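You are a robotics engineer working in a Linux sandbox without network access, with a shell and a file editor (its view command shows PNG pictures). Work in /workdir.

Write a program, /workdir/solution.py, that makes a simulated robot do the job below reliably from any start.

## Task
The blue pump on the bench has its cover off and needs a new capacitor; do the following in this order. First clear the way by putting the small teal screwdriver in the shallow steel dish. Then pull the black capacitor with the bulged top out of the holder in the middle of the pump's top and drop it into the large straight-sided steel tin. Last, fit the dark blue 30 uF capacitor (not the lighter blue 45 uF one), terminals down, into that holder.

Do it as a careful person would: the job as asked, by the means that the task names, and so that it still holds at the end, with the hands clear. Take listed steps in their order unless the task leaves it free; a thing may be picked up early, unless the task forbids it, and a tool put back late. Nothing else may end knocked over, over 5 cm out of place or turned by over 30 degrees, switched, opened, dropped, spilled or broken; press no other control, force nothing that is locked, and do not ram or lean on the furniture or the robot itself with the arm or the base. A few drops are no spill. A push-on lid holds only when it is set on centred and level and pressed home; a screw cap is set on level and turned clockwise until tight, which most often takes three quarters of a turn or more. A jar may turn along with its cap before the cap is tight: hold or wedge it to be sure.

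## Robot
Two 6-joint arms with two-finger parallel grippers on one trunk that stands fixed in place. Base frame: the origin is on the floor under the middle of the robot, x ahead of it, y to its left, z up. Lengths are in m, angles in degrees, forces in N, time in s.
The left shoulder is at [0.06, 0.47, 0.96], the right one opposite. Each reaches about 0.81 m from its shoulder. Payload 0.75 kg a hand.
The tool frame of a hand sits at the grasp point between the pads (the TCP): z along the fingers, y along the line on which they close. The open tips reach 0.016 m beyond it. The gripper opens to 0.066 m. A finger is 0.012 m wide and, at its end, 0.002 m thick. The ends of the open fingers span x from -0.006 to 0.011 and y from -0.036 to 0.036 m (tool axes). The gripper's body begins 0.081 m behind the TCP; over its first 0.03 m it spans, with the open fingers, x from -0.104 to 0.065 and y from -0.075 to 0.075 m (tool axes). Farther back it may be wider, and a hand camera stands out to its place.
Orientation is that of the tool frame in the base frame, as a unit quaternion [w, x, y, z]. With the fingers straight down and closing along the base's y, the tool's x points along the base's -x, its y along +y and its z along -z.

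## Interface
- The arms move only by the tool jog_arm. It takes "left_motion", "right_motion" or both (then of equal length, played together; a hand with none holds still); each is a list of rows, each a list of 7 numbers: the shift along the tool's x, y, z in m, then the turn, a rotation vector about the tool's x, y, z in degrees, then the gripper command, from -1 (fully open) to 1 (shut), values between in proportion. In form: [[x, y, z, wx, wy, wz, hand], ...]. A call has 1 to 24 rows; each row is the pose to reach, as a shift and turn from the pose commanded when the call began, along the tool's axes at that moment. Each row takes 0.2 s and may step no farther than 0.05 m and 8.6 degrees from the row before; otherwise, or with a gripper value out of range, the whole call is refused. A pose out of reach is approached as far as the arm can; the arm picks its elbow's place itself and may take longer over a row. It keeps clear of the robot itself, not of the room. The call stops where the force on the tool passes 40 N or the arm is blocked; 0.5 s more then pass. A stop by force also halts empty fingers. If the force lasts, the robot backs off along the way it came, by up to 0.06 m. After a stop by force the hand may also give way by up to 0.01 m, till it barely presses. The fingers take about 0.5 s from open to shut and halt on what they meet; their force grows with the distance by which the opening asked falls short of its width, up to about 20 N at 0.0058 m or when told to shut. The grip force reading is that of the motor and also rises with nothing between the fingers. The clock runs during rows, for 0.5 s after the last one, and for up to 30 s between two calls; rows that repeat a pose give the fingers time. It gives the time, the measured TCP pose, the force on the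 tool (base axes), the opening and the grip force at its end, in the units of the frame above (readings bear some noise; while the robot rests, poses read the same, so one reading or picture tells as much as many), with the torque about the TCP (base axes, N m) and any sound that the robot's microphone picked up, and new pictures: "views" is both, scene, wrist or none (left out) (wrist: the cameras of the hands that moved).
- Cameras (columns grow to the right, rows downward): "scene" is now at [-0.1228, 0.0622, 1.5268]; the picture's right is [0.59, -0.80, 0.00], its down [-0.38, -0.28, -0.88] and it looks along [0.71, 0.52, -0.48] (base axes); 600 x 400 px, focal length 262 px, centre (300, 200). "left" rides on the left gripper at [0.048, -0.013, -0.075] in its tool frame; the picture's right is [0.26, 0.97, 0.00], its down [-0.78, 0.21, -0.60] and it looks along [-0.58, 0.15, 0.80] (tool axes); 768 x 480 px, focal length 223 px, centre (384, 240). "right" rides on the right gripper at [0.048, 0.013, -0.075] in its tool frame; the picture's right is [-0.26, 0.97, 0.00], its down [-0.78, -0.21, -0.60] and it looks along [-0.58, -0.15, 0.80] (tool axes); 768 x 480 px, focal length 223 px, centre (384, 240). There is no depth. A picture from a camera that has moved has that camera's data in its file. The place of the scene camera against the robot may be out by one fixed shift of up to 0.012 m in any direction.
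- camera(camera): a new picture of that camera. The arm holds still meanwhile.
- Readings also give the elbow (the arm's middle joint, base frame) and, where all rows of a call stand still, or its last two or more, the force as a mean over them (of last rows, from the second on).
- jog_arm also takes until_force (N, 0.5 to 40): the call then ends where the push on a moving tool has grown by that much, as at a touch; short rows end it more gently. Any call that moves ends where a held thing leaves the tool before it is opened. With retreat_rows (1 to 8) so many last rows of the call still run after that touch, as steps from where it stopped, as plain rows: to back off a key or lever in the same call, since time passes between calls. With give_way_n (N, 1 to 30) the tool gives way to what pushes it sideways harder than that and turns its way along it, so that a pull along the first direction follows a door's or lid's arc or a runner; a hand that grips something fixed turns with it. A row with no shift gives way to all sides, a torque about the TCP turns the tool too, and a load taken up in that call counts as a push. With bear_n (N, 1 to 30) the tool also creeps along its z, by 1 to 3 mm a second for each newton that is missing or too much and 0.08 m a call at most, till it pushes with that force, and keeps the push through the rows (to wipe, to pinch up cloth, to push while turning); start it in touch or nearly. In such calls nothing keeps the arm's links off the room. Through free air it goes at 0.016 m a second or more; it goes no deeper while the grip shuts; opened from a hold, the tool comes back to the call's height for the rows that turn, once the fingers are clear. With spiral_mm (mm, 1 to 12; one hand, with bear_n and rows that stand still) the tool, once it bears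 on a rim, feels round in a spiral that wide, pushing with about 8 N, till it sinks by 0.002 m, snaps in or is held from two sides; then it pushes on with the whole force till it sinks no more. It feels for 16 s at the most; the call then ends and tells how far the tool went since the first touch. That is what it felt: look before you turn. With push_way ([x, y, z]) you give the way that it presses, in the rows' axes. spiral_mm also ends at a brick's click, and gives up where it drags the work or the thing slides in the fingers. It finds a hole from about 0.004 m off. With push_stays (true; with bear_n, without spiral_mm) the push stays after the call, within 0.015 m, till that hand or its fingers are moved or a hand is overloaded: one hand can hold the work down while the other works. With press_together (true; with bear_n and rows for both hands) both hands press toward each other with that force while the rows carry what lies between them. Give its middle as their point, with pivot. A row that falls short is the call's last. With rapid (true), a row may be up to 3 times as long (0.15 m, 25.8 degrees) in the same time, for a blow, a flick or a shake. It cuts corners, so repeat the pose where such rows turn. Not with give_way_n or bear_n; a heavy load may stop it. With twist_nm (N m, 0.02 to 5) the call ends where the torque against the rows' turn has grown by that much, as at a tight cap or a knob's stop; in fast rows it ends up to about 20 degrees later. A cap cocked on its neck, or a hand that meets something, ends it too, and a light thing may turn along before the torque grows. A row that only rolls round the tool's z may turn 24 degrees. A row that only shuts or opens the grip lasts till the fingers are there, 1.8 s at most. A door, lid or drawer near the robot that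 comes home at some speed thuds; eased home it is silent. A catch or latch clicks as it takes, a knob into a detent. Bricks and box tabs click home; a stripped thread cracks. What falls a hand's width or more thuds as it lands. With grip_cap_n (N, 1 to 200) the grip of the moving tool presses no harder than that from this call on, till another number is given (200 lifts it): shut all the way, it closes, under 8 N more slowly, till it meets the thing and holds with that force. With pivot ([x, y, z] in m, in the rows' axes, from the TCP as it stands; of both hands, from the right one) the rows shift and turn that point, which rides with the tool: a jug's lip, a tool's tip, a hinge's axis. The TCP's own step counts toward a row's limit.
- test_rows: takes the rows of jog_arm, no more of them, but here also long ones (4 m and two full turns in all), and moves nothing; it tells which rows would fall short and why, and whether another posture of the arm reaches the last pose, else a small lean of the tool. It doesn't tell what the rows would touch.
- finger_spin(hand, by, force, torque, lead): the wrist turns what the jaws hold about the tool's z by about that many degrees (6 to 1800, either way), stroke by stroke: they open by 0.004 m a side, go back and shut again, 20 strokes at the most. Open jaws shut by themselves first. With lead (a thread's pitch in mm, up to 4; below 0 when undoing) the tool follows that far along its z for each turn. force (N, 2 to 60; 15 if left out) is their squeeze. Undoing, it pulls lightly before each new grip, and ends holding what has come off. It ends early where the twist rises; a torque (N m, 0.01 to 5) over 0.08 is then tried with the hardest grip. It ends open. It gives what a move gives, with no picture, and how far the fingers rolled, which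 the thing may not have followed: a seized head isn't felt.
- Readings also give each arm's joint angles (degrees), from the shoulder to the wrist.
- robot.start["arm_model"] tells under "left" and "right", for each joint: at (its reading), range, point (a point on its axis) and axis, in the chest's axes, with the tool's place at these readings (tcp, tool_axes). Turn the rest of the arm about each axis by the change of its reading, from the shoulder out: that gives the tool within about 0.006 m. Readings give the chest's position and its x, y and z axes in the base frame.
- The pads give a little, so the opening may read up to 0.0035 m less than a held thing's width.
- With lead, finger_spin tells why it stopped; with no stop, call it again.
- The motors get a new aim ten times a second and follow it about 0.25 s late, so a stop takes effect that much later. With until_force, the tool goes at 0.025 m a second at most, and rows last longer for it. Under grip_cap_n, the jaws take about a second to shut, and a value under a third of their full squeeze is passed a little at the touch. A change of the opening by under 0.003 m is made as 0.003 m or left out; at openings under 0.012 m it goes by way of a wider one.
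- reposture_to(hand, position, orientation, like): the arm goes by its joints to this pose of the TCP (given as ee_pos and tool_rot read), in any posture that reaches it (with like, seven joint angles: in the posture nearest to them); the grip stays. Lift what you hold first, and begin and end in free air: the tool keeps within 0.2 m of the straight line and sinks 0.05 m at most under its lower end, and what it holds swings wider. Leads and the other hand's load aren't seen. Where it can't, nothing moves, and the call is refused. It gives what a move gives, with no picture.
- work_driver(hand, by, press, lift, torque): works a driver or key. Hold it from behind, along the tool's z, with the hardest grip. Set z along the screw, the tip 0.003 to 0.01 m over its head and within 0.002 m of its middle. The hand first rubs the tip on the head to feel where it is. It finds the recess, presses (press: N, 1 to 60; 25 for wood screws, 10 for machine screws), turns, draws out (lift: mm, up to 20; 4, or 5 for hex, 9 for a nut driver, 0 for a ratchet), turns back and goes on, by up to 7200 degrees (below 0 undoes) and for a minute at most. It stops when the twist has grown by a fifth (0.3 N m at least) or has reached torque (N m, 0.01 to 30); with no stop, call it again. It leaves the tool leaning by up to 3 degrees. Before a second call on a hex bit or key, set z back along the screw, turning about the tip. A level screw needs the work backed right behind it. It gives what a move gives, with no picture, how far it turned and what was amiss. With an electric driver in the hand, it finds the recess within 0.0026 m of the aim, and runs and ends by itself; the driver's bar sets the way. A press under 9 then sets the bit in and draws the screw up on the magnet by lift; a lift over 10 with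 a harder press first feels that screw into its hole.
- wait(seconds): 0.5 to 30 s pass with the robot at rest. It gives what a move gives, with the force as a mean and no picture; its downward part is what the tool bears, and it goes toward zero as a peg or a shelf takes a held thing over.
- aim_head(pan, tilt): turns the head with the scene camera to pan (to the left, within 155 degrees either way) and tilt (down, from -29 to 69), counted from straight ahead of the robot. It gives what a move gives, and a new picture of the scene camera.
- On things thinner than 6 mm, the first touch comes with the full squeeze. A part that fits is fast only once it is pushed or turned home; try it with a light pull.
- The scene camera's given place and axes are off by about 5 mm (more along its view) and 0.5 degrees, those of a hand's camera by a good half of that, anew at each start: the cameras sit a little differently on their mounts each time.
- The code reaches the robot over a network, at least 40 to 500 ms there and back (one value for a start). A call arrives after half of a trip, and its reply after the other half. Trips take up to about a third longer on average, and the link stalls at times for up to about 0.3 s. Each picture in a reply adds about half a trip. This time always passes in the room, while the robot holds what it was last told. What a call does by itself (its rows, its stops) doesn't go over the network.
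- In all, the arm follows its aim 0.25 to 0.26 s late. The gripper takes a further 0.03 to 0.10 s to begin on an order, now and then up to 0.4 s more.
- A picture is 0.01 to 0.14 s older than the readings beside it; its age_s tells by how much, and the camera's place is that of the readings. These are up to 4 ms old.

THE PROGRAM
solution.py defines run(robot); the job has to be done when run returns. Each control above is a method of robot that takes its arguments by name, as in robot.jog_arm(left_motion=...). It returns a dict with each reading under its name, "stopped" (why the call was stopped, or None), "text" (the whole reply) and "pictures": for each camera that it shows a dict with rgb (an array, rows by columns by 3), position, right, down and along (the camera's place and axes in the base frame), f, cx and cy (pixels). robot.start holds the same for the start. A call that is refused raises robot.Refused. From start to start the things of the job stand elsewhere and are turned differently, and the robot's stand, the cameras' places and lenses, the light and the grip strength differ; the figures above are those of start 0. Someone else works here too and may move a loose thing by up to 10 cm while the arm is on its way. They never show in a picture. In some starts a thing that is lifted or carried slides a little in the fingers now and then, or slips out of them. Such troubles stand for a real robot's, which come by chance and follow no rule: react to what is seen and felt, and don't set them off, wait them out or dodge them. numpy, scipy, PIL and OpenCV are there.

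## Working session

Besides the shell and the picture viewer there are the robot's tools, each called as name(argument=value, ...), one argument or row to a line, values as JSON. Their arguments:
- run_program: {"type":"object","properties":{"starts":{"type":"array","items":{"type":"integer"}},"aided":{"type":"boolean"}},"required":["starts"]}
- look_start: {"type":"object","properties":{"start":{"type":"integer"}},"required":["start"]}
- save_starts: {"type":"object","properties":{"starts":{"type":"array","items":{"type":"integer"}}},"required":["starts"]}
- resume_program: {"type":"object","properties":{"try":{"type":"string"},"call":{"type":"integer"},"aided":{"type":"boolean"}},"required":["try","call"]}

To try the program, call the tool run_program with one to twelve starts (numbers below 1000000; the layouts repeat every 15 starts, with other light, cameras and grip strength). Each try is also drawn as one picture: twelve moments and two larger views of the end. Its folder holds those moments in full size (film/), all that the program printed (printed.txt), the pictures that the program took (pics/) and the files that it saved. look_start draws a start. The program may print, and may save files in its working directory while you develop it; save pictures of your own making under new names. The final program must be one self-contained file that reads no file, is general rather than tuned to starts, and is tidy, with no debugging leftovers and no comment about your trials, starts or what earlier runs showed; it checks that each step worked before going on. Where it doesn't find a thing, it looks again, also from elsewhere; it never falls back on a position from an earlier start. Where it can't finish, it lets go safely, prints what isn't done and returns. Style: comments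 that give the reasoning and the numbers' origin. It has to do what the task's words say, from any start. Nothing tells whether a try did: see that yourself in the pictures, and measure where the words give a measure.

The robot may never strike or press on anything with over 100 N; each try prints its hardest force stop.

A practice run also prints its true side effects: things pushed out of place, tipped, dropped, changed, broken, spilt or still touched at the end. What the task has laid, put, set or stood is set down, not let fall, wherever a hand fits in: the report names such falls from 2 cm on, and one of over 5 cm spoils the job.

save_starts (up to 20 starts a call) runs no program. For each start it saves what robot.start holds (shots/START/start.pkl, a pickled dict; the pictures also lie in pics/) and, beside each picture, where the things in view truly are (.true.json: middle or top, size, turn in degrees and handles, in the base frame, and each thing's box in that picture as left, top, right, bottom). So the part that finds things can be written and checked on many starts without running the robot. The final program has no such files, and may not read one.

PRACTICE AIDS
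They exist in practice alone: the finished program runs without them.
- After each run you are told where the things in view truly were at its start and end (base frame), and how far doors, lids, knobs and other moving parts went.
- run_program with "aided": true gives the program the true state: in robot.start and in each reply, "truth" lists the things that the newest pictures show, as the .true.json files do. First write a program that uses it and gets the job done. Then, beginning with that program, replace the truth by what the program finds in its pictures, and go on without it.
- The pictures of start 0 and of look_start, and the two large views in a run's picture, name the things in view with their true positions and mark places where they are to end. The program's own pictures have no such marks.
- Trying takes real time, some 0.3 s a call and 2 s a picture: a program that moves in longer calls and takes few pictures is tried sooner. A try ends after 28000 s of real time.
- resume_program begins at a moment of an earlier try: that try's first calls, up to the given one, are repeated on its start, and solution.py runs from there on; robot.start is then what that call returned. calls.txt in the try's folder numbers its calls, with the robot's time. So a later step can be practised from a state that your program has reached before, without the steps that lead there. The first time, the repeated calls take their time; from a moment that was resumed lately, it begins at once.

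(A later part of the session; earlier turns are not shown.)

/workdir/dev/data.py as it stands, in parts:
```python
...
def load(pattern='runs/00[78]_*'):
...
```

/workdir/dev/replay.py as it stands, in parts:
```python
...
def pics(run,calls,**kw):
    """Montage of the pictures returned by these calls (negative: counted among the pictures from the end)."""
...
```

```bash
cd /workdir && cat parts/70_job.py dev/tail.py dev/replay.py dev/rec.py
```

```text
# ---------------------------------------------------------------- the job

FAR, NEAR = 0.10, 0.045


@dataclass(eq=False)
class Vessel:
    name: str
    rings: tuple
    radius: float
    top: float
    floor: float
    at: np.ndarray = None


class Job:
    def __init__(self, robot):
        self.robot = robot
        self.arms = [Arm(robot, "left"), Arm(robot, "right")]
        self.driver = Thing("screwdriver", 0.0068, 0.0245, teal, "teal", 0.06, 55 * DEG, blade=0.040)
        self.old = Thing("bulged capacitor", 0.0205, 0.045, black, "dark", 0.25, 35 * DEG)
        self.new = Thing("30 uF capacitor", 0.020, 0.0425, navy, "navy", 0.08, 26 * DEG)
        self.dish = Vessel("dish", DISH_RINGS, DISH_R, DISH_TOP, DISH_FLOOR)
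        self.tin = Vessel("tin", TIN_RINGS, TIN_R, TIN_TOP, TIN_FLOOR)
        self.deck = self.yaw = None
        self.held = self.grip = None
        self.head = robot.start["pictures"]["scene"]

    # -- what is where

    def room(self, without=None):
        posts, sites = pump_posts(self.deck, self.yaw or 0.0), [self.deck]
        posts += [post(arm.shoulder, 0.08, 1.0) for arm in self.arms]
        for vessel in (self.dish, self.tin):
            if vessel.at is not None:
                posts += [post(vessel.at, vessel.radius, vessel.top, hollow=True),
                          post(vessel.at, vessel.radius, vessel.floor - 0.004)]
                sites.append(vessel.at)
        for thing in (self.driver, self.old, self.new):
            if thing.pose and thing is not self.held and thing is not without:
                posts += [post(s, s[3], s[2] + s[3]) for s in thing.spheres(thing.pose.at, thing.pose.axis)]
                sites.append(thing.pose.at)
        return Room(posts, sites)

    def shape(self, arm):
        if self.held and self.grip.arm is arm:
            return np.vstack([arm.hand(arm.width), self.held.spheres(self.grip.at, self.grip.axis)])
        return arm.hand(max(arm.width, arm.opening))

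    def head_view(self, target):
        way = target - self.head["position"]
        tilt = np.arctan2(-way[2], np.hypot(*way[:2]))
        reply = self.robot.aim_head(pan=float(np.clip(bearing(way) / DEG, -150, 150)), tilt=float(min(tilt / DEG, 68)))
        blockers = []
        for arm in self.arms:
            arm.read(reply)
            blockers += [*arm.body(arm.q, self.shape(arm)), beads(arm.shoulder, arm.frames(arm.q)[0], 0.04, 8)]
        return View(reply["pictures"]["scene"], np.vstack(blockers))

    def hand_view(self, arm):
        fingers = arm.fingers(arm.width, 9) + [0, 0, 0, 0.003]
        picture = self.robot.camera(camera=arm.side)["pictures"][arm.side]
        return View(picture, placed(fingers, arm.p, arm.R), arm)

    def learn(self, arm, view, pose, height, axis=None):
        """A thing that is known to be upright and at a known height tells how the hand is off.
        Returns its place as seen with that correction."""
        rotation = np.eye(3) if axis is None else tilt_to(UP, axis)
        at = arm.p + rotation @ (pose.at - arm.p)
        arm.skew = arm.read_R.T @ rotation @ arm.R
        arm.rise = arm.rise + (height - at[2]) * UP
        view.ride(arm.p, arm.R)
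        return at_height(at, height)

    def see_deck(self, arm, view, half=0.04):
        rough = find_rings(view, DECK_RINGS, self.deck, half, LIFTS)
        if self.in_holder(self.old):
            view.hide(beads(rough.at + 0.01 * UP, rough.at + 0.027 * UP, 0.022, 3))
        deck = snap_rings(view, DECK_RINGS, rough, 2 * DEG)
        self.note("deck", rough.fit, deck.fit, deck.at, deck.axis)
        if rough.fit < 0.2 or deck.fit < 0.4:
            raise Trouble("the pump's top is not seen")
        shift = self.learn(arm, view, deck, DECK, deck.axis) - self.deck
        for thing in (self.driver, self.old, self.new):
            if thing.pose and self.on_pump(thing):
                thing.pose.at = thing.pose.at + shift
        self.deck = self.deck + shift

    def on_pump(self, thing):
        return thing is not self.held and thing.pose is not None and thing.pose.at[2] > 1.0

    def in_holder(self, thing):
        return self.on_pump(thing) and thing.pose.axis[2] > 0.9 and apart(thing.pose.at, self.deck) < 0.01

    def see_vessel(self, arm, view, vessel):
        other = self.tin if vessel is self.dish else self.dish
        rough = find_rings(view, vessel.rings, vessel.at, 0.13, LIFTS, lambda at: apart(at, other.at) > 0.1)
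        fine = snap_rings(view, vessel.rings, rough, 0.5 * DEG)
        self.note(vessel.name, rough.fit, fine.fit, fine.at)
        if rough.fit < 0.25 or fine.fit < 0.45:
            raise Trouble(f"the {vessel.name} is not seen")
        vessel.at = self.learn(arm, view, fine, vessel.top)

    def see_thing(self, arm, thing, half):
        view = self.hand_view(arm)
        if self.on_pump(thing):
            self.see_deck(arm, view)
            if self.in_holder(thing):
                return
        spot = at_height(thing.pose.at, self.level_at(thing.pose.at))
        poses = find_thing(view, thing, spot, half)[:3]
        if not thing.blade:
            poses = sorted((snap_thing(view, thing, pose, 2 * DEG) for pose in poses), key=lambda pose: -pose.fit)
        self.note(thing.name, [(p.fit, p.at, p.axis) for p in poses])
        if not poses or poses[0].fit < 0.5:
            raise Trouble(f"the {thing.name} is not seen")
        pose = poses[0]
        if thing.blade:
            thing.pose = Pose(pose.at, blade_way(view, thing, pose))
        elif pose.axis[2] > 0.7:
            thing.pose = Pose(self.learn(arm, view, pose, spot[2] + thing.half, pose.axis), UP)
        else:
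            thing.pose = Pose(self.learn(arm, view, pose, spot[2] + thing.radius), unit(pose.axis * [1, 1, 0]))

    def level_at(self, at):
        if at[2] > 1.0:
            return DECK
        return next((v.floor for v in (self.dish, self.tin) if apart(at, v.at) < v.radius), BENCH)

    def see_load(self, view):
        thing, arm = self.held, self.grip.arm
        pose = Pose(arm.p + arm.R @ self.grip.at, arm.R @ self.grip.axis)
        if not thing.blade:
            pose = snap_thing(view, thing, pose, 3 * DEG)
            self.note("load", pose.fit, (pose.at - arm.p) @ arm.R, pose.axis @ arm.R)
            if pose.fit > 0.5 and thing is self.new:
                self.grip = Grip(arm, (pose.at - arm.p) @ arm.R, pose.axis @ arm.R)
        view.hide(thing.spheres(pose.at, pose.axis) + [0, 0, 0, 0.003])

    def note(self, *a):
        pass

    def survey(self):
        start = View(self.head)
        self.deck = find_pump(start, np.array([0.5, 0, 0]), 1.1).at
        view = self.head_view(self.deck - 0.25 * UP)
        self.survey_bench(view)
        arm = min(self.arms, key=lambda arm: apart(arm.shoulder, self.deck))
        self.old.pose = self.old.resting(self.deck - HOLDER_DEPTH * UP, UP)
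        for turn_by in (0.25, -0.25, 0.5):
            self.overlook(arm, self.deck, turn_by)
            view = self.hand_view(arm)
            self.see_deck(arm, view, 0.12)
            self.yaw = pump_yaw(view, Pose(self.deck, UP))
            poses = find_thing(view, self.driver, self.deck, 0.09)
            if self.yaw is not None and poses and poses[0].fit > 0.5:
                self.driver.pose = Pose(poses[0].at, blade_way(view, self.driver, poses[0]))
                return
        raise Trouble("the screwdriver is not seen on the pump")

    def survey_bench(self, view):
        def reachable(at):
            return np.minimum(*(apart(at, arm.shoulder) for arm in self.arms)) < 0.8

        for vessel in (self.dish, self.tin):
            pose = find_rings(view, vessel.rings, at_height(self.deck, vessel.top), 0.6, (-0.01, 0, 0.01), reachable)
            self.note("survey", vessel.name, pose.fit, pose.at)
            vessel.at = at_height(pose.at, vessel.top)
        poses = [p for p in find_thing(view, self.new, at_height(self.deck, BENCH), 0.7) if reachable(p.at)]
        self.note("survey", [(p.fit, p.at, p.axis) for p in poses])
        self.new.pose = next(p for p in poses if p.axis[2] > 0.5)

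    # -- getting about

    def travel(self, arm, q):
        if q is None:
            raise Trouble("a pose is out of reach")
        for other in self.arms:
            if other is not arm:
                self.park(other)
        arm.follow(route(arm, q, self.room(), self.shape(arm)))

    def park(self, arm):
        if np.abs(arm.q - arm.home)[:3].max() > 6 * DEG:
            arm.follow(route(arm, np.r_[arm.home[:3], 0, 70 * DEG, arm.q[5]], self.room(), self.shape(arm)))

    def overlook(self, arm, target, turn_by):
        for pitch in np.arange(42, 15, -4) * DEG:
            R = aim(bearing(target - arm.shoulder) + turn_by, pitch)
            q = arm.solve(target - 0.10 * R[:, 2] + 0.08 * UP, R)
            if q is not None and arm.strain(q) < 0.6:
                break
        self.travel(arm, q)

    # -- planning

    def site_of(self, thing, pose):
        spot = pose.at - thing.height(pose.axis) * UP
        if pose.axis[2] > 0.7:
            return Site(spot, upright(), HOLDER_DEPTH + 0.012 if pose.at[2] > 1.0 else 0.03)
        twists = np.arange(-40, 41, 5) if thing.blade else (0,)
        return Site(spot, lying([bearing(pose.axis)], twists), 0.02)

    def goal_of(self, thing):
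        if thing is self.driver:
            return Site(at_height(self.dish.at, DISH_FLOOR), lying(YAWS, tilts=(-20, -10, 0, 10, 20)), centred=True)
        if thing is self.old:
            leans = (0, -15, 15, -45, 45, -90, 90, -135, 135, 180)
            return Site(at_height(self.tin.at, TIN_FLOOR), upright(leans, (0.015, 0.03, 0.05, 0.10)))
        return Site(self.deck - HOLDER_DEPTH * UP, upright(), HOLDER_DEPTH + 0.012)

    def opening(self, thing):
        return 2 * thing.radius + (0.018 if thing.blade else 0.021)

    def plan(self, thing):
        """The next grasp and where it is to lead: the goal if one grip serves both places, else
        a free spot on the bench from which one does."""
        known = {}
        free, full = self.room(without=thing), self.room()
        # The very tips are left out: they are meant to touch.
        hands = {arm: arm.hand(self.opening(thing)) for arm in self.arms}
        hands = {arm: shape[shape[:, 2] < 0] for arm, shape in hands.items()}

        def move(grip, site, taking):
            if (grip, site, taking) not in known:
                near = grip.arm.q if self.held or site is source else None
                shape = hands[grip.arm]
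                if not taking:
                    shape = np.vstack([shape, thing.spheres(grip.at, grip.axis)[5:] * [1, 1, 1, 0]])
                known[grip, site, taking] = best_move(thing, grip, site, full if site is source else free, shape, near)
            return known[grip, site, taking]

        def leg(grips, start, end):
            best = np.inf, None, None
            for grip in grips:
                take = Move(0.0, grip) if start is None else move(grip, start, True)
                if take.cost < best[0]:
                    put = move(grip, end, False)
                    best = min(best, (take.cost + put.cost, take, put), key=lambda option: option[0])
            return best

        grips = [grip for arm in self.arms for grip in grips_for(thing, arm)]
        source, first = (None, [self.grip]) if self.held else (self.site_of(thing, thing.pose), grips)
        goal = self.goal_of(thing)
        cost, take, put = leg(first, source, goal)
        if cost > RELAY:
            for spot in self.free_spots():
                for axis in level(np.arange(12) * 30 * DEG) if thing.blade else [UP]:
                    site = self.site_of(thing, thing.resting(spot, axis))
                    rest = Site(spot, lying([bearing(axis)], tilts=(-20, -10, 0, 10, 20)) if thing.blade else upright())
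                    there = leg(first, source, rest)
                    if there[0] + RELAY < cost:
                        onward = there[0] + leg(grips, site, goal)[0] + RELAY
                        if onward < cost:
                            cost, take, put = onward, there[1], there[2]
        if np.isinf(cost):
            raise Trouble(f"no way is found to move the {thing.name}")
        self.note("plan", cost, take.cost, put.cost, take.grip.arm.side, take.grip.pitch / DEG, put.site is goal, put.site.spot, put.drop)
        return take, put, put.site is goal

    def free_spots(self):
        middle = at_height((self.deck + self.dish.at) / 2, BENCH)
        grid = level_grid(middle, 0.2, 0.04).reshape(-1, 3)
        room = self.room()
        room.floor = 0.0
        ahead = level(self.yaw)
        return [at for at in grid if room.gap(np.r_[at + 0.02 * UP, 0.06][None]) > 0 and apart(at, self.dish.at) > 0.1
                and apart(at, self.tin.at) > 0.1 and (self.dish.at - at) @ ahead < 0.04 and (at - self.deck) @ ahead < 0]

    # -- taking and putting

    def fetch(self, thing):
        looked = None
        for _ in range(4):
            take = self.plan(thing)[0]
            arm, grip, R = take.grip.arm, take.grip, take.R
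            if arm is looked:
                break
            arm.opening = self.opening(thing)
            self.travel(arm, arm.solve(thing.pose.at - R @ grip.at + stand_off(R, FAR), R))
            self.see_thing(arm, thing, 0.14)
            looked = arm
        self.travel(arm, arm.solve(thing.pose.at - R @ grip.at + stand_off(R, NEAR), R))
        for distance in (NEAR, 0.012):
            before = thing.pose
            arm.settle(thing.pose.at - R @ grip.at + stand_off(R, distance), R, 0.003)
            before = Pose(thing.pose.at, thing.pose.axis)
            self.see_thing(arm, thing, 0.05)
            if apart(thing.pose.at, before.at) > 0.015 or thing.pose.axis @ before.axis < 0.9:
                raise Trouble(f"the {thing.name} has moved")
        p = thing.pose.at - R @ grip.at
        arm.settle(p + 0.004 * UP, R, 0.002)
        arm.slide(p, R)
        arm.grip(0.0)
        if abs(arm.width + 0.0015 - 2 * thing.radius) > 0.004:
            arm.grip(self.opening(thing))
            raise Trouble(f"the fingers missed the {thing.name}")
        self.held, self.grip = thing, grip
        arm.settle(arm.p + take.site.lift * UP, arm.R, 0.005)

    def carry(self, thing):
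        arm = self.grip.arm
        self.see_load(self.hand_view(arm))
        vessel = self.dish if thing is self.driver else self.tin if thing is self.old else None
        _, put, last = self.plan(thing)
        if last:
            R = put.R
            self.travel(arm, arm.solve(put.site.tcp(thing, self.grip, R) + put.drop * UP + stand_off(R, FAR), R))
            view = self.hand_view(arm)
            self.see_load(view)
            if vessel:
                self.see_vessel(arm, view, vessel)
            else:
                self.see_deck(arm, view)
            _, put, last = self.plan(thing)
        R = put.R
        self.travel(arm, arm.solve(put.site.tcp(thing, self.grip, R) + (put.drop + put.site.lift) * UP, R))
        if not last:
            arm.settle(put.site.tcp(thing, self.grip, R) + 0.02 * UP, R, 0.003)
            arm.press(3, 2)
        elif vessel:
            view = self.hand_view(arm)
            self.see_load(view)
            self.see_vessel(arm, view, vessel)
            p = self.goal_of(thing).tcp(thing, self.grip, R) + put.drop * UP
            arm.settle(p + 0.01 * UP * (vessel is self.dish), R, 0.003)
            if vessel is self.dish:
                arm.press(2, 2)
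        else:
            self.insert(arm, R)
        thing.pose = Pose(arm.p + arm.R @ self.grip.at, arm.R @ self.grip.axis)
        self.hand_view(arm)
        arm.grip(self.opening(thing) - 0.008)
        self.held = self.grip = None
        arm.settle(arm.p + stand_off(arm.R, NEAR), arm.R, 0.008)
        self.hand_view(arm)
        arm.slide(arm.p + stand_off(arm.R, FAR - NEAR))
        self.hand_view(arm)
        if not last:
            thing.pose = thing.resting(at_height(thing.pose.at, BENCH), UP if not thing.blade else unit(thing.pose.axis * [1, 1, 0]))
        return last

    def insert(self, arm, R):
        yaw = bearing(R[:, 2])
        for height in (0.012, 0.006, 0.006):
            view = self.hand_view(arm)
            self.see_load(view)
            self.see_deck(arm, view)
            R = aim(yaw, self.grip.pitch) @ self.grip.roll
            p = self.goal_of(self.new).tcp(self.new, self.grip, R) + (HOLDER_DEPTH + height) * UP
            self.note("insert", arm.p - p)
            arm.settle(p, R, 0.001)
        self.hand_view(arm)
        arm.press(4.8, 3)

    def deliver(self, thing):
        for _ in range(5):
            try:
                self.fetch(thing)
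                if self.carry(thing):
                    return
            except Trouble as trouble:
                print(trouble)
                arm = self.grip.arm
                self.hand_view(arm)
                if arm.width > 0.002:
                    raise
                self.held = self.grip = None
                arm.grip(self.opening(thing))


LIFTS = np.arange(-0.03, 0.031, 0.0075)
RELAY = 2.5


def run(robot):
    job = Job(robot)
    job.survey()
    for thing in (job.driver, job.old, job.new):
        job.deliver(thing)
    for arm in job.arms:
        job.park(arm)


import sys, time
sys.path.insert(0,'/workdir')
from dev.rec import Rec, fmt
_run=run
def run(robot):
    robot=Rec(robot); f=open('trace.txt','w')
    def note(self,*a): print(len(robot.log)-1,*map(fmt,a),file=f,flush=True)
    Job.note=note
    try: _run(robot)
    except Exception as e:
        import traceback; traceback.print_exc(file=f); print('CRASH',repr(e),[x.name for x in traceback.extract_tb(e.__traceback__)][2:])
    finally: robot.save(); print('cpu %.0f'%time.process_time(),file=f,flush=True)
"""Replays a recorded try against the current parts (calls must come in the same order)."""
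import pickle,sys
from dev.lib import *
import sol_lib
from dev.rec import fmt
class End(BaseException): pass
class Replay:
    class Refused(Exception): pass
    def __init__(s,run,upto=None):
        s.log=pickle.load(open(run+'/r_log.pkl','rb')); s.start=s.log[0][2]; s.i=0; s.upto=upto or len(s.log)-1
    def __getattr__(s,n):
        def g(**kw):
            if n=='test_rows': return {}
            if s.i>=s.upto: raise End('end of log at %s'%n)
            s.i+=1
            if s.log[s.i][0]!=n: raise End('call %d: %s, recorded %s'%(s.i,n,s.log[s.i][0]))
            return s.log[s.i][2]
        return g
def replay(run,upto=None,quiet=False):
    r=Replay(run,upto); jobs=[]
    np.set_printoptions(precision=4,suppress=True,linewidth=220)
    init=Job.__init__
    def ini(self,*a): init(self,*a); jobs.append(self)
    Job.__init__=ini
    Job.note=lambda self,*a: quiet or print(r.i,*map(fmt,a))
    try: sol_lib.run(r)
    except (End,Trouble) as e: print('ended',repr(e))
    Job.__init__=init
    return jobs[0],r
def readings(run,side,first=0,last=10**6):
    np.set_printoptions(precision=4,suppress=True,linewidth=220)
    log=pickle.load(open(run+'/r_log.pkl','rb'))
    for i,(n,kw,o) in enumerate(log):
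        if first<=i<=last and side+'_motion' in kw:
            rows=kw[side+'_motion']
            print(i,'%.1f'%o['t'],len(rows),np.round(np.array(rows[-1][:3])*1000,1),np.round(rows[-1][3:],1),'p',np.round(o[side+'_ee_pos'],4),'F',o[side+'_wrist_force'],'w',o[side+'_gripper_width'],o['stopped'] or '',{k:v for k,v in kw.items() if 'motion' not in k and k!='push_way'} or '')
def pics(run,calls,**kw):
    """Montage of the pictures returned by these calls (negative: counted among the pictures from the end)."""
    log=pickle.load(open(run+'/r_log.pkl','rb')); has=[i for i,l in enumerate(log) if l[2].get('pictures')]; ims=[]
    for c in calls:
        c=has[c] if c<0 else c
        a=np.array(list(log[c][2]['pictures'].values())[0]['rgb']).copy()
        x,y=(kw.get('crop') or (0,0))[:2]
        cv2.putText(a,str(c),(x+4,y+18),0,.6,(0,255,0),2); ims.append(a)
    mont(ims,'/workdir/pics/m.png',**kw)
def views(run,calls=None):
    log=pickle.load(open(run+'/r_log.pkl','rb')); arms={s:Arm(Fake(log[0][2]),s) for s in ('left','right')}; has=[i for i,l in enumerate(log) if l[0]=='camera']
    calls=has if calls is None else [has[c] if c<0 else c for c in calls]
    for i,(n,kw,o) in enumerate(log):
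        if 'left_ee_pos' in o: [a.read(o) for a in arms.values()]
        if i in calls and i in has:
            arm=arms[kw['camera']]; v=View(o['pictures'][arm.side],placed(arm.fingers(arm.width,9)+[0,0,0,.003],arm.p,arm.R),arm); v.arm=arm; v.i=i
            yield v
import pickle,time
class Rec:
    """Development wrapper: records every call and reply."""
    def __init__(s,robot):
        s._r=robot; s.start=robot.start; s.Refused=robot.Refused; s.log=[('start',{},robot.start)]; s.notes=[]
    def __getattr__(s,n):
        f=getattr(s._r,n)
        def g(**kw):
            o=f(**kw); s.log.append((n,kw,o)); return o
        return g
    def note(s,*a): s.notes.append((len(s.log)-1,)+a)
    def save(s):
        pickle.dump(s.log,open('r_log.pkl','wb')); pickle.dump(s.notes,open('r_notes.pkl','wb'))
import numpy as np
def fmt(x):
    if isinstance(x,(float,np.floating)): return '%.2f'%x
    if isinstance(x,np.ndarray): return '['+' '.join('%.4f'%v for v in x.ravel())+']'
    if isinstance(x,(list,tuple)): return '('+' '.join(map(fmt,x))+')'
    if hasattr(x,'fit'): return fmt((x.fit,x.at,x.axis))
    return str(x)
```

```bash
cd /workdir && cat dev/lib.py dev/sim.py dev/t15.py dev/data.py dev/mont.py dev/mk.sh; ls runs; cat runs/012_start5/trace.txt
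```

```text
import glob,sys,types
sys.path.insert(0,'/workdir')
src=''.join(open(f).read() for f in sorted(glob.glob('/workdir/parts/*.py')))
open('/tmp/sol_lib.py','w').write(src)
sys.path.insert(0,'/tmp')
from sol_lib import *
from dev.data import *
from dev.mont import mont
np.set_printoptions(precision=2,suppress=True,linewidth=200)
class Fake:
    def __init__(s,start): s.start=start
def hand_view(d,opening=.066,grow=.002):
    a=Arm(Fake(d['start']),d['side']); sh=a.hand_shape(opening)[14:]
    sh=a.hand_shape(opening); sh=sh[sh[:,2]>-.07]
    return View(d['pic'],np.c_[d['p']+sh[:,:3]@d['R'].T,sh[:,3]+grow])
def draw(v,pts,col=(0,255,0),img=None,s=1):
    img=cv2.resize(np.clip(v.rgb,0,255).astype(np.uint8),None,fx=s,fy=s,interpolation=cv2.INTER_CUBIC) if img is None else img
    for x,y in v.project(np.reshape(pts,(-1,3)))*s:
        if abs(x)<1e4 and abs(y)<1e4: cv2.circle(img,(int(x),int(y)),1,col,-1)
    return img
"""Kinematic stand-in: perfect arms, vision replaced by the truth. Tests planning on all layouts."""
import json,time,copy,sys
from dev.lib import *
import sol_lib
def truth(k): return {t['name']:t for t in json.load(open(f'/workdir/shots/{k}/pics/000_scene.true.json'))['things']}
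class Sim:
    class Refused(Exception): pass
    def __init__(s,k): s.start=pickle.load(open(f'/workdir/shots/{k}/start.pkl','rb')); s.rows=0; s.gap=1
def setq(arm,q): arm.q=np.array(q); arm.read_p,arm.read_R=arm.frames(q)[2:]
def setup(k,seed=None):
    r=Sim(k); job=Job(r); T=truth(k); rng=np.random.default_rng(seed)
    def send(arm,goals,**o):
        r.rows+=len(goals); setq(arm,goals[-1]); arm.width=arm.opening if arm.opening else 2*job.cur.radius-.0015
    Arm.send=send
    if 'bulged capacitor' in T: job.deck=at_height(T['bulged capacitor']['centre'],DECK); job.yaw=np.array((T['bulged capacitor']['yaw']-130)*DEG)
    else: job.deck=np.array([.389,.841,DECK]); job.yaw=np.array(45*DEG)
    job.dish.at=at_height(T['nut dish']['centre'],DISH_TOP); job.tin.at=at_height(T['scrap tin']['centre'],TIN_TOP)
    job.old.pose=job.old.resting(job.deck-HOLDER_DEPTH*UP,UP); job.new.pose=job.new.resting(at_height(T[CAP]['centre'],BENCH),UP)
    job.driver.pose=Pose(job.deck+about_z(job.yaw)@[-.0235,-.049,.0068],-level(job.yaw))
    return job,r
if __name__=='__main__':
  for k in map(int,sys.argv[1:]) if sys.argv[1:] else range(15):
    job,r=setup(k); out=[]; t0=time.process_time()
    for n in ('see_thing','see_load','see_vessel','see_deck','hand_view'): setattr(job,n,lambda *a:None)
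    job.insert=lambda arm,R: arm.slide(arm.p-.056*UP)
    job.note=lambda *a: None
    plan=job.plan; plans=[]
    def pl(thing):
        o=plan(thing)
        if not job.held: plans.append(o)
        return o
    job.plan=pl
    fetch=job.fetch
    def fe(thing):
        fetch(thing); take,put,last=plans[-1]
        d=lambda R:'%d/%d'%(bearing(R[:,2])/DEG,np.arcsin(-R[2,2])/DEG*(1 if R[2,0]>0 else -1))
        out.append('%s %s %s>%s %.1f+%.1f%s'%(thing.name[:3],take.grip.arm.side[0],d(take.R),d(put.R),take.cost,put.cost,' d%d'%(put.drop*1e3) if last else ' via %s'%put.site.spot[:2]))
    job.fetch=fe
    try:
        arm=min(job.arms,key=lambda a:apart(a.shoulder,job.deck)); job.overlook(arm,job.deck,.25)
        for t in (job.driver,job.old,job.new): job.cur=t; job.deliver(t)
        for a in job.arms: job.park(a)
    except Trouble as e: out.append('!!! '+str(e))
    print(k,' | '.join(out),'rows',r.rows,'cpu %.0f'%(time.process_time()-t0),flush=True)
from dev.replay import *
import json
def blockers(st):
    b=[]
    for side in ('left','right'):
        arm=Arm(Fake(st),side); e,w=arm.frames(arm.q)[:2]
        b+=[arm.body(arm.q,arm.hand(.066))[0]+[0,0,0,.012],beads(e,w,.05,8),beads(arm.shoulder,e,.045,8),beads(e,e,.08,1),beads(arm.shoulder,arm.shoulder-.1*UP,.1,2)]
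    return np.vstack(b)
def scenes():
    for d in sorted(glob.glob('shots/*'),key=lambda d:int(d[6:])):
        st=pickle.load(open(d+'/start.pkl','rb')); T={t['name']:t for t in json.load(open(d+'/pics/000_scene.true.json'))['things']}
        yield d,View(st['pictures']['scene'],blockers(st)),T
    for d in sorted(glob.glob('runs/008*')+glob.glob('runs/012*')):
        k=int(d.split('start')[1])%15; log=pickle.load(open(d+'/r_log.pkl','rb'))
        T={t['name']:t for t in json.load(open(f'shots/{k}/pics/000_scene.true.json'))['things']}
        if log[1][0]=='aim_head': yield d,View(log[1][2]['pictures']['scene'],blockers(log[0][2])),T
if __name__=='__main__':
    line=Ring(TIN_R-.001,0,'light',.1,True)
    sets={'in':(Ring(TIN_R-.005,0,'dark',.15),),
      'l+in.1':(line,Ring(TIN_R-.005,0,'dark',.1)),
      'l+in.25':(line,Ring(TIN_R-.005,0,'dark',.25)),
      'l+in3':(line,Ring(TIN_R-.003,0,'dark',.2)),
      'l+in7':(line,Ring(TIN_R-.007,0,'dark',.2)),
      'l.05+in':(Ring(TIN_R-.001,0,'light',.05,True),Ring(TIN_R-.005,0,'dark',.2)),
      'dish':DISH_RINGS,
      'dish+in':DISH_RINGS+(Ring(DISH_R-.006,0,'dark',.15),),}
    S=list(scenes()); sh=np.array([[.06,.47,0],[.06,-.47,0]])
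    for name,rings in sets.items():
        res=[]
        for d,v,T in S:
            P=at_height(T['scrap tin']['centre'],TIN_TOP); D=np.array(T['nut dish']['centre'])
            if 'dish' in name: P,D=at_height(D,DISH_TOP),P
            ok=lambda at:(np.minimum(apart(at,sh[0]),apart(at,sh[1]))<.8)&(apart(at,D)>.1)&(at[...,0]>.25)
            a=find_rings(v,rings,P,.025,(-.01,0,.01)); b=find_rings(v,rings,at_height(D,P[2]),.7,(0,),lambda at:ok(at)&(apart(at,P)>.06))
            res.append((a.fit,b.fit))
        r=np.array(res); print(name,'true min %.2f med %.2f false max %.2f med %.2f ratio'%(r[:,0].min(),np.median(r[:,0]),r[:,1].max(),np.median(r[:,1])),np.sort(r[:,0]/r[:,1])[:6],flush=True)
import pickle,glob,os,numpy as np
def load(pattern='runs/00[78]_*'):
    out=[]
    for d in sorted(glob.glob('/workdir/'+pattern)):
        if not os.path.exists(d+'/r_log.pkl'): continue
        log=pickle.load(open(d+'/r_log.pkl','rb')); notes=pickle.load(open(d+'/r_notes.pkl','rb'))
        T={}; at={}
        for i,(n,kw,o) in enumerate(log):
            T=dict(T); T.update({t['name']:t for t in o.get('truth',[])}); at[i]=T
        T0=[n[2] for n in notes if n[1]=='truth'][0]
        for n in notes:
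            if n[1]=='pic':
                i,_,tag,side,p,R,q=n
                out.append(dict(run=os.path.basename(d),tag=tag,side=side,pic=log[i][2]['pictures'][side],T={**T0,**at[i]},p=p,R=R,q=q,start=log[0][2]))
    return out
CAP='new dark blue thirty microfarad capacitor'
import sys,cv2,numpy as np
def mont(files,out,cols=2,crop=None,scale=1.):
    ims=[]
    for f in files:
        a=cv2.imread(f) if isinstance(f,str) else f[...,::-1].copy()
        if crop: a=a[crop[1]:crop[3],crop[0]:crop[2]]
        a=cv2.resize(a,None,fx=scale,fy=scale,interpolation=cv2.INTER_CUBIC if scale>1 else cv2.INTER_AREA)
        if isinstance(f,str): cv2.putText(a,f.split('/')[-1][:-4],(4,14),0,.5,(0,255,0),1)
        ims.append(a)
    H=max(i.shape[0] for i in ims);W=max(i.shape[1] for i in ims)
    ims=[cv2.copyMakeBorder(i,0,H-i.shape[0],0,W-i.shape[1],0) for i in ims]
    while len(ims)%cols: ims.append(ims[0]*0)
    cv2.imwrite(out,np.vstack([np.hstack(ims[i:i+cols]) for i in range(0,len(ims),cols)]))
if __name__=='__main__':
    import argparse
    p=argparse.ArgumentParser();p.add_argument('f',nargs='+');p.add_argument('-o',default='/workdir/pics/m.png');p.add_argument('-c',type=int,default=2);p.add_argument('-r',type=int,nargs=4);p.add_argument('-s',type=float,default=1)
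    a=p.parse_args();mont(a.f,a.o,a.c,a.r,a.s)
cd /workdir; cat parts/*.py dev/tail.py > solution.py; python3 -m pyflakes solution.py 2>/dev/null; python3 -c "import solution"
002_start1
003_start1
004_start1
005_start3
006_start14
006_start2
006_start4
006_start5
007_start2
007_start5
008_start1
008_start14
008_start19
008_start30
008_start33
008_start38
008_start42
008_start51
009_start5
010_start5
010_start9
011_start5
012_start5
012_start7
012_start9
1 survey dish 0.63 [0.3541 0.615  0.812 ]
1 survey tin 0.37 [0.5161 0.5037 0.88  ]
1 survey [(np.float64(0.8947368421052632), array([0.5298, 0.689 , 0.8   ]), array([0.766 , 0.6428, 0.    ])), (np.float64(0.7456140350877193), array([0.5059, 0.6672, 0.8225]), array([0., 0., 1.]))]
4 deck 0.59 0.7715988 [0.3249 0.8329 1.0744] [-0.0013  0.0316  0.9995]
4 plan 1.41 1.14 0.27 left 144.00 True [0.3541 0.615  0.792 ] 0.00
6 deck 0.63 0.84579355 [0.3262 0.8362 1.0971] [-0.0115  0.0067  0.9999]
6 screwdriver [(np.float64(0.7673160173160173), array([0.3424, 0.7868, 1.0998]), array([0.7071, 0.7071, 0.    ])), (np.float64(0.2694063926940639), array([0.4424, 0.7641, 1.0998]), array([-0.5  ,  0.866,  0.   ]))]
6 plan 1.42 1.15 0.27 left 144.00 True [0.3541 0.615  0.792 ] 0.00
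8 deck 0.62 0.86496365 [0.323  0.8381 1.0943] [-0.0064  0.0069  1.    ]
8 screwdriver [(np.float64(0.8812121212121212), array([0.3394, 0.7869, 1.0998]), array([0.7071, 0.7071, 0.    ]))]
10 deck 0.49 0.849178 [0.3215 0.8394 1.0931] [-0.0036  0.0012  1.    ]
10 screwdriver [(np.float64(0.8872630528766212), array([0.3383, 0.7873, 1.0998]), array([0.7071, 0.7071, 0.    ]))]
17 plan 1.43 1.16 0.27 left 144.00 True [0.3541 0.615  0.792 ] 0.00
19 deck 0.64 0.8444604 [0.3238 0.838  1.0921] [ 0.0095 -0.0069  0.9999]
19 screwdriver [(np.float64(0.8425624321389794), array([0.3431, 0.788 , 1.0998]), array([0.6428, 0.766 , 0.    ])), (np.float64(0.2681242807825086), array([0.4396, 0.7663, 1.0998]), array([-0.5  ,  0.866,  0.   ]))]
19 plan 1.07 0.80 0.27 left 144.00 True [0.3541 0.615  0.792 ] 0.00
22 deck 0.61 0.87231475 [0.3229 0.8382 1.0934] [-0.0058  0.0064  1.    ]
22 screwdriver [(np.float64(0.8582175925925926), array([0.3408, 0.7892, 1.0998]), array([0.6428, 0.766 , 0.    ]))]
24 deck 0.48 0.8551203 [0.3215 0.8394 1.0934] [-0.0041  0.0057  1.    ]
24 screwdriver [(np.float64(0.8626320845341018), array([0.3398, 0.7896, 1.0998]), array([0.6428, 0.766 , 0.    ]))]
30 plan 0.47 0.00 0.47 left 144.00 True [0.3541 0.615  0.792 ] 0.00
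32 dish 0.33 0.5585303 [0.3286 0.5879 0.8226]
32 plan 0.35 0.00 0.35 left 144.00 True [0.3286 0.5879 0.792 ] 0.00
34 dish 0.46 0.6451875 [0.3356 0.5948 0.8212]
42 plan 1.06 0.37 0.69 left 36.00 True [0.5161 0.5037 0.785 ] 0.03
44 deck 0.62 0.78356326 [0.3209 0.8424 1.0895] [ 0.0101 -0.0108  0.9999]
44 plan 0.91 0.22 0.69 left 36.00 True [0.5161 0.5037 0.785 ] 0.03
46 deck 0.59 0.86224085 [0.3204 0.8424 1.0947] [0.0021 0.0076 1.    ]
48 deck 0.54 0.8519326 [0.3195 0.8431 1.0934] [-0.0075 -0.0005  1.    ]
53 load 0.71587634 [-0.0237 -0.001   0.0167] [ 0.803  -0.0241 -0.5955]
53 plan 0.93 0.00 0.93 left 36.00 True [0.5161 0.5037 0.785 ] 0.03
57 load 0.4713588 [-0.0174 -0.0001  0.0145] [ 0.7709 -0.0079 -0.6369]
57 tin 0.35 1.0 [0.5402 0.4986 0.8873]
57 plan 0.79 0.00 0.79 left 36.00 True [0.5402 0.4986 0.785 ] 0.03
59 load 0.5823859 [-0.0282  0.0005  0.0249] [ 0.7742  0.0009 -0.6329]
59 tin 0.27 0.7068447 [0.5314 0.5036 0.8631]
66 plan 0.90 0.71 0.20 left 40.00 True [0.3192 0.8431 1.049 ] 0.00
70 30 uF capacitor [(np.float32(0.79953647), array([0.4934, 0.6635, 0.8079]), array([ 0.0084, -0.0238,  0.9997])), (np.float32(0.27412283), array([0.4885, 0.6497, 0.8147]), array([ 0.439 ,  0.8985, -0.0051]))]
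70 plan 0.86 0.65 0.20 left 40.00 True [0.3192 0.8431 1.049 ] 0.00
73 30 uF capacitor [(np.float32(0.89398825), array([0.4968, 0.6639, 0.8237]), array([ 0.0022, -0.009 ,  1.    ])), (np.float32(0.38874534), array([0.5159, 0.6856, 0.7798]), array([0.6335, 0.7738, 0.0016]))]
75 30 uF capacitor [(np.float32(0.8348433), array([0.498 , 0.6628, 0.8242]), array([0.0048, 0.0039, 1.    ])), (np.float32(0.294658), array([0.5194, 0.6831, 0.7812]), array([0.7605, 0.6493, 0.0016]))]
81 load 0.9686009 [-0.0365  0.0065  0.0356] [ 0.721  -0.1079 -0.6845]
81 plan 0.48 0.00 0.48 left 43.52 True [0.3192 0.8431 1.049 ] 0.00
83 load 0.98630136 [-0.036   0.0064  0.0384] [ 0.7087 -0.1008 -0.6983]
83 deck 0.51 0.8320584 [0.3234 0.8354 1.0921] [-0.003   0.0114  0.9999]
83 plan 0.39 0.00 0.39 left 44.58 True [0.3229 0.8371 1.049 ] 0.00
85 load 0.8868119 [-0.0357  0.0048  0.0368] [ 0.7131 -0.0658 -0.698 ]
85 deck 0.43 0.76774174 [0.3221 0.8395 1.094 ] [-0.001   0.0092  1.    ]
85 insert [ 0.001  -0.0026 -0.0014]
91 load 0.9315069 [-0.0362  0.0018  0.0358] [ 0.7171  0.0169 -0.6968]
91 deck 0.40 0.75333935 [0.322  0.8403 1.0931] [-0.0066  0.0092  0.9999]
91 insert [ 0.0018 -0.002   0.0073]
94 load 0.9066667 [-0.0364  0.0017  0.0361] [ 0.7198  0.0164 -0.694 ]
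94 deck 0.44 0.77353156 [0.3217 0.8417 1.0943] [-0.008   0.0102  0.9999]
94 insert [ 0.0001 -0.0016 -0.0016]
cpu 21
```

```bash
cd /workdir && ls runs/012_start5 runs/012_start5/film; cat runs/012_start5/printed.txt; python3 -c "
import json;print(json.dumps(json.load(open('shots/5/pics/000_scene.true.json')))[:3500])"
```

```text
runs/012_start5:
calls.txt
film
film.png
pics
printed.txt
r_log.pkl
r_notes.pkl
solution.py
trace.txt

runs/012_start5/film:
00_0s.png
01_8s.png
02_24s.png
03_36s.png
04_48s.png
05_67s.png
06_79s.png
07_101s.png
08_117s.png
09_130s.png
10_154s.png
11_163s.png
the left arm was stopped: stopped in row 1 (left hand): the held thing left the tool; the commanded pose is now the measured one
{"time_s": 0.0, "things": [{"name": "small screwdriver", "centre": [0.321, 0.775, 1.1], "size": [0.089, 0.014, 0.014], "yaw": -135.0, "tilt": 9, "foot_top_z": [1.092, 1.108], "box": [197, 116, 203, 129]}, {"name": "nut dish", "centre": [0.344, 0.594, 0.801], "size": [0.15, 0.146, 0.042], "yaw": -47.0, "tilt": 0, "foot_top_z": [0.78, 0.822], "box": [235, 190, 275, 221]}, {"name": "bulged capacitor", "centre": [0.318, 0.841, 1.094], "size": [0.041, 0.041, 0.09], "yaw": 175.0, "tilt": 0, "foot_top_z": [1.049, 1.139], "box": [177, 105, 193, 120]}, {"name": "scrap tin", "centre": [0.522, 0.502, 0.825], "size": [0.12, 0.12, 0.09], "yaw": -53.0, "tilt": 0, "foot_top_z": [0.78, 0.87], "box": [287, 168, 318, 205]}, {"name": "new dark blue thirty microfarad capacitor", "centre": [0.503, 0.655, 0.822], "size": [0.04, 0.04, 0.085], "yaw": 116.0, "tilt": 0, "foot_top_z": [0.78, 0.865], "box": [265, 165, 276, 186]}, {"name": "blue submersible pump", "centre": [0.292, 0.87, 0.947], "size": [0.258, 0.184, 0.335], "yaw": 135.0, "tilt": 0, "foot_top_z": [0.78, 1.115], "box": [168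, 104, 229, 203]}, {"name": "blue pump cord", "centre": [0.226, 1.003, 0.897], "corners": [[0.011, 1.072, 0.91], [0.385, 0.908, 1.063], [0.405, 0.95, 1.026], [0.012, 1.072, 0.92]], "top_z": 1.063, "box": [109, 180, 153, 196]}, {"name": "blue pump plug", "centre": [0.005, 1.065, 0.95], "size": [0.036, 0.04, 0.04], "yaw": 135.0, "tilt": 90, "foot_top_z": [0.93, 0.97]}]}
```

View /workdir/runs/012_start5/film.png

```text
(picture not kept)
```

```bash
cd /workdir && python3 -c "
from dev.replay import *
pics('runs/012_start5',[4,10,29,34,46,53,59,62,73,81,91,94],cols=3,scale=.7)
"; cat runs/012_start5/calls.txt | head -5
```

```text
1 2.0 s aim_head
2 7.5 s jog_arm
3 8.9 s jog_arm
4 9.2 s camera
5 12.6 s jog_armTraceback (most recent call last):
  File "<string>", line 3, in <module>
    pics('runs/012_start5',[4,10,29,34,46,53,59,62,73,81,91,94],cols=3,scale=.7)
    ~~~~^^^^^^^^^^^^^^^^^^^^^^^^^^^^^^^^^^^^^^^^^^^^^^^^^^^^^^^^^^^^^^^^^^^^^^^^
  File "/workdir/dev/replay.py", line 42, in pics
    a=np.array(list(log[c][2]['pictures'].values())[0]['rgb']).copy()
               ~~~~~~~~~~~~~~~~~~~~~~~~~~~~~~~~~~~~^^^
IndexError: list index out of range
```

```bash
cd /workdir && python3 -c "
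from dev.replay import *
log=pickle.load(open('runs/012_start5/r_log.pkl','rb')); print([i for i,l in enumerate(log) if l[2].get('pictures')])
pics('runs/012_start5',[4,10,30,34,46,53,59,65,73,81,91,94],cols=3,scale=.7)
"
```

```text
[0, 1, 4, 6, 8, 10, 16, 19, 22, 24, 30, 32, 34, 37, 40, 42, 44, 46, 48, 53, 57, 59, 61, 64, 66, 70, 73, 75, 81, 83, 85, 91, 94, 97, 99, 102, 104]Traceback (most recent call last):
  File "<string>", line 4, in <module>
    pics('runs/012_start5',[4,10,30,34,46,53,59,65,73,81,91,94],cols=3,scale=.7)
    ~~~~^^^^^^^^^^^^^^^^^^^^^^^^^^^^^^^^^^^^^^^^^^^^^^^^^^^^^^^^^^^^^^^^^^^^^^^^
  File "/workdir/dev/replay.py", line 42, in pics
    a=np.array(list(log[c][2]['pictures'].values())[0]['rgb']).copy()
               ~~~~~~~~~~~~~~~~~~~~~~~~~~~~~~~~~~~~^^^
IndexError: list index out of range
```

```bash
cd /workdir && python3 -c "
from dev.replay import *
pics('runs/012_start5',[4,10,30,34,42,53,59,66,73,81,94,104],cols=3,scale=.7)
"
```

```text
(no output)
```

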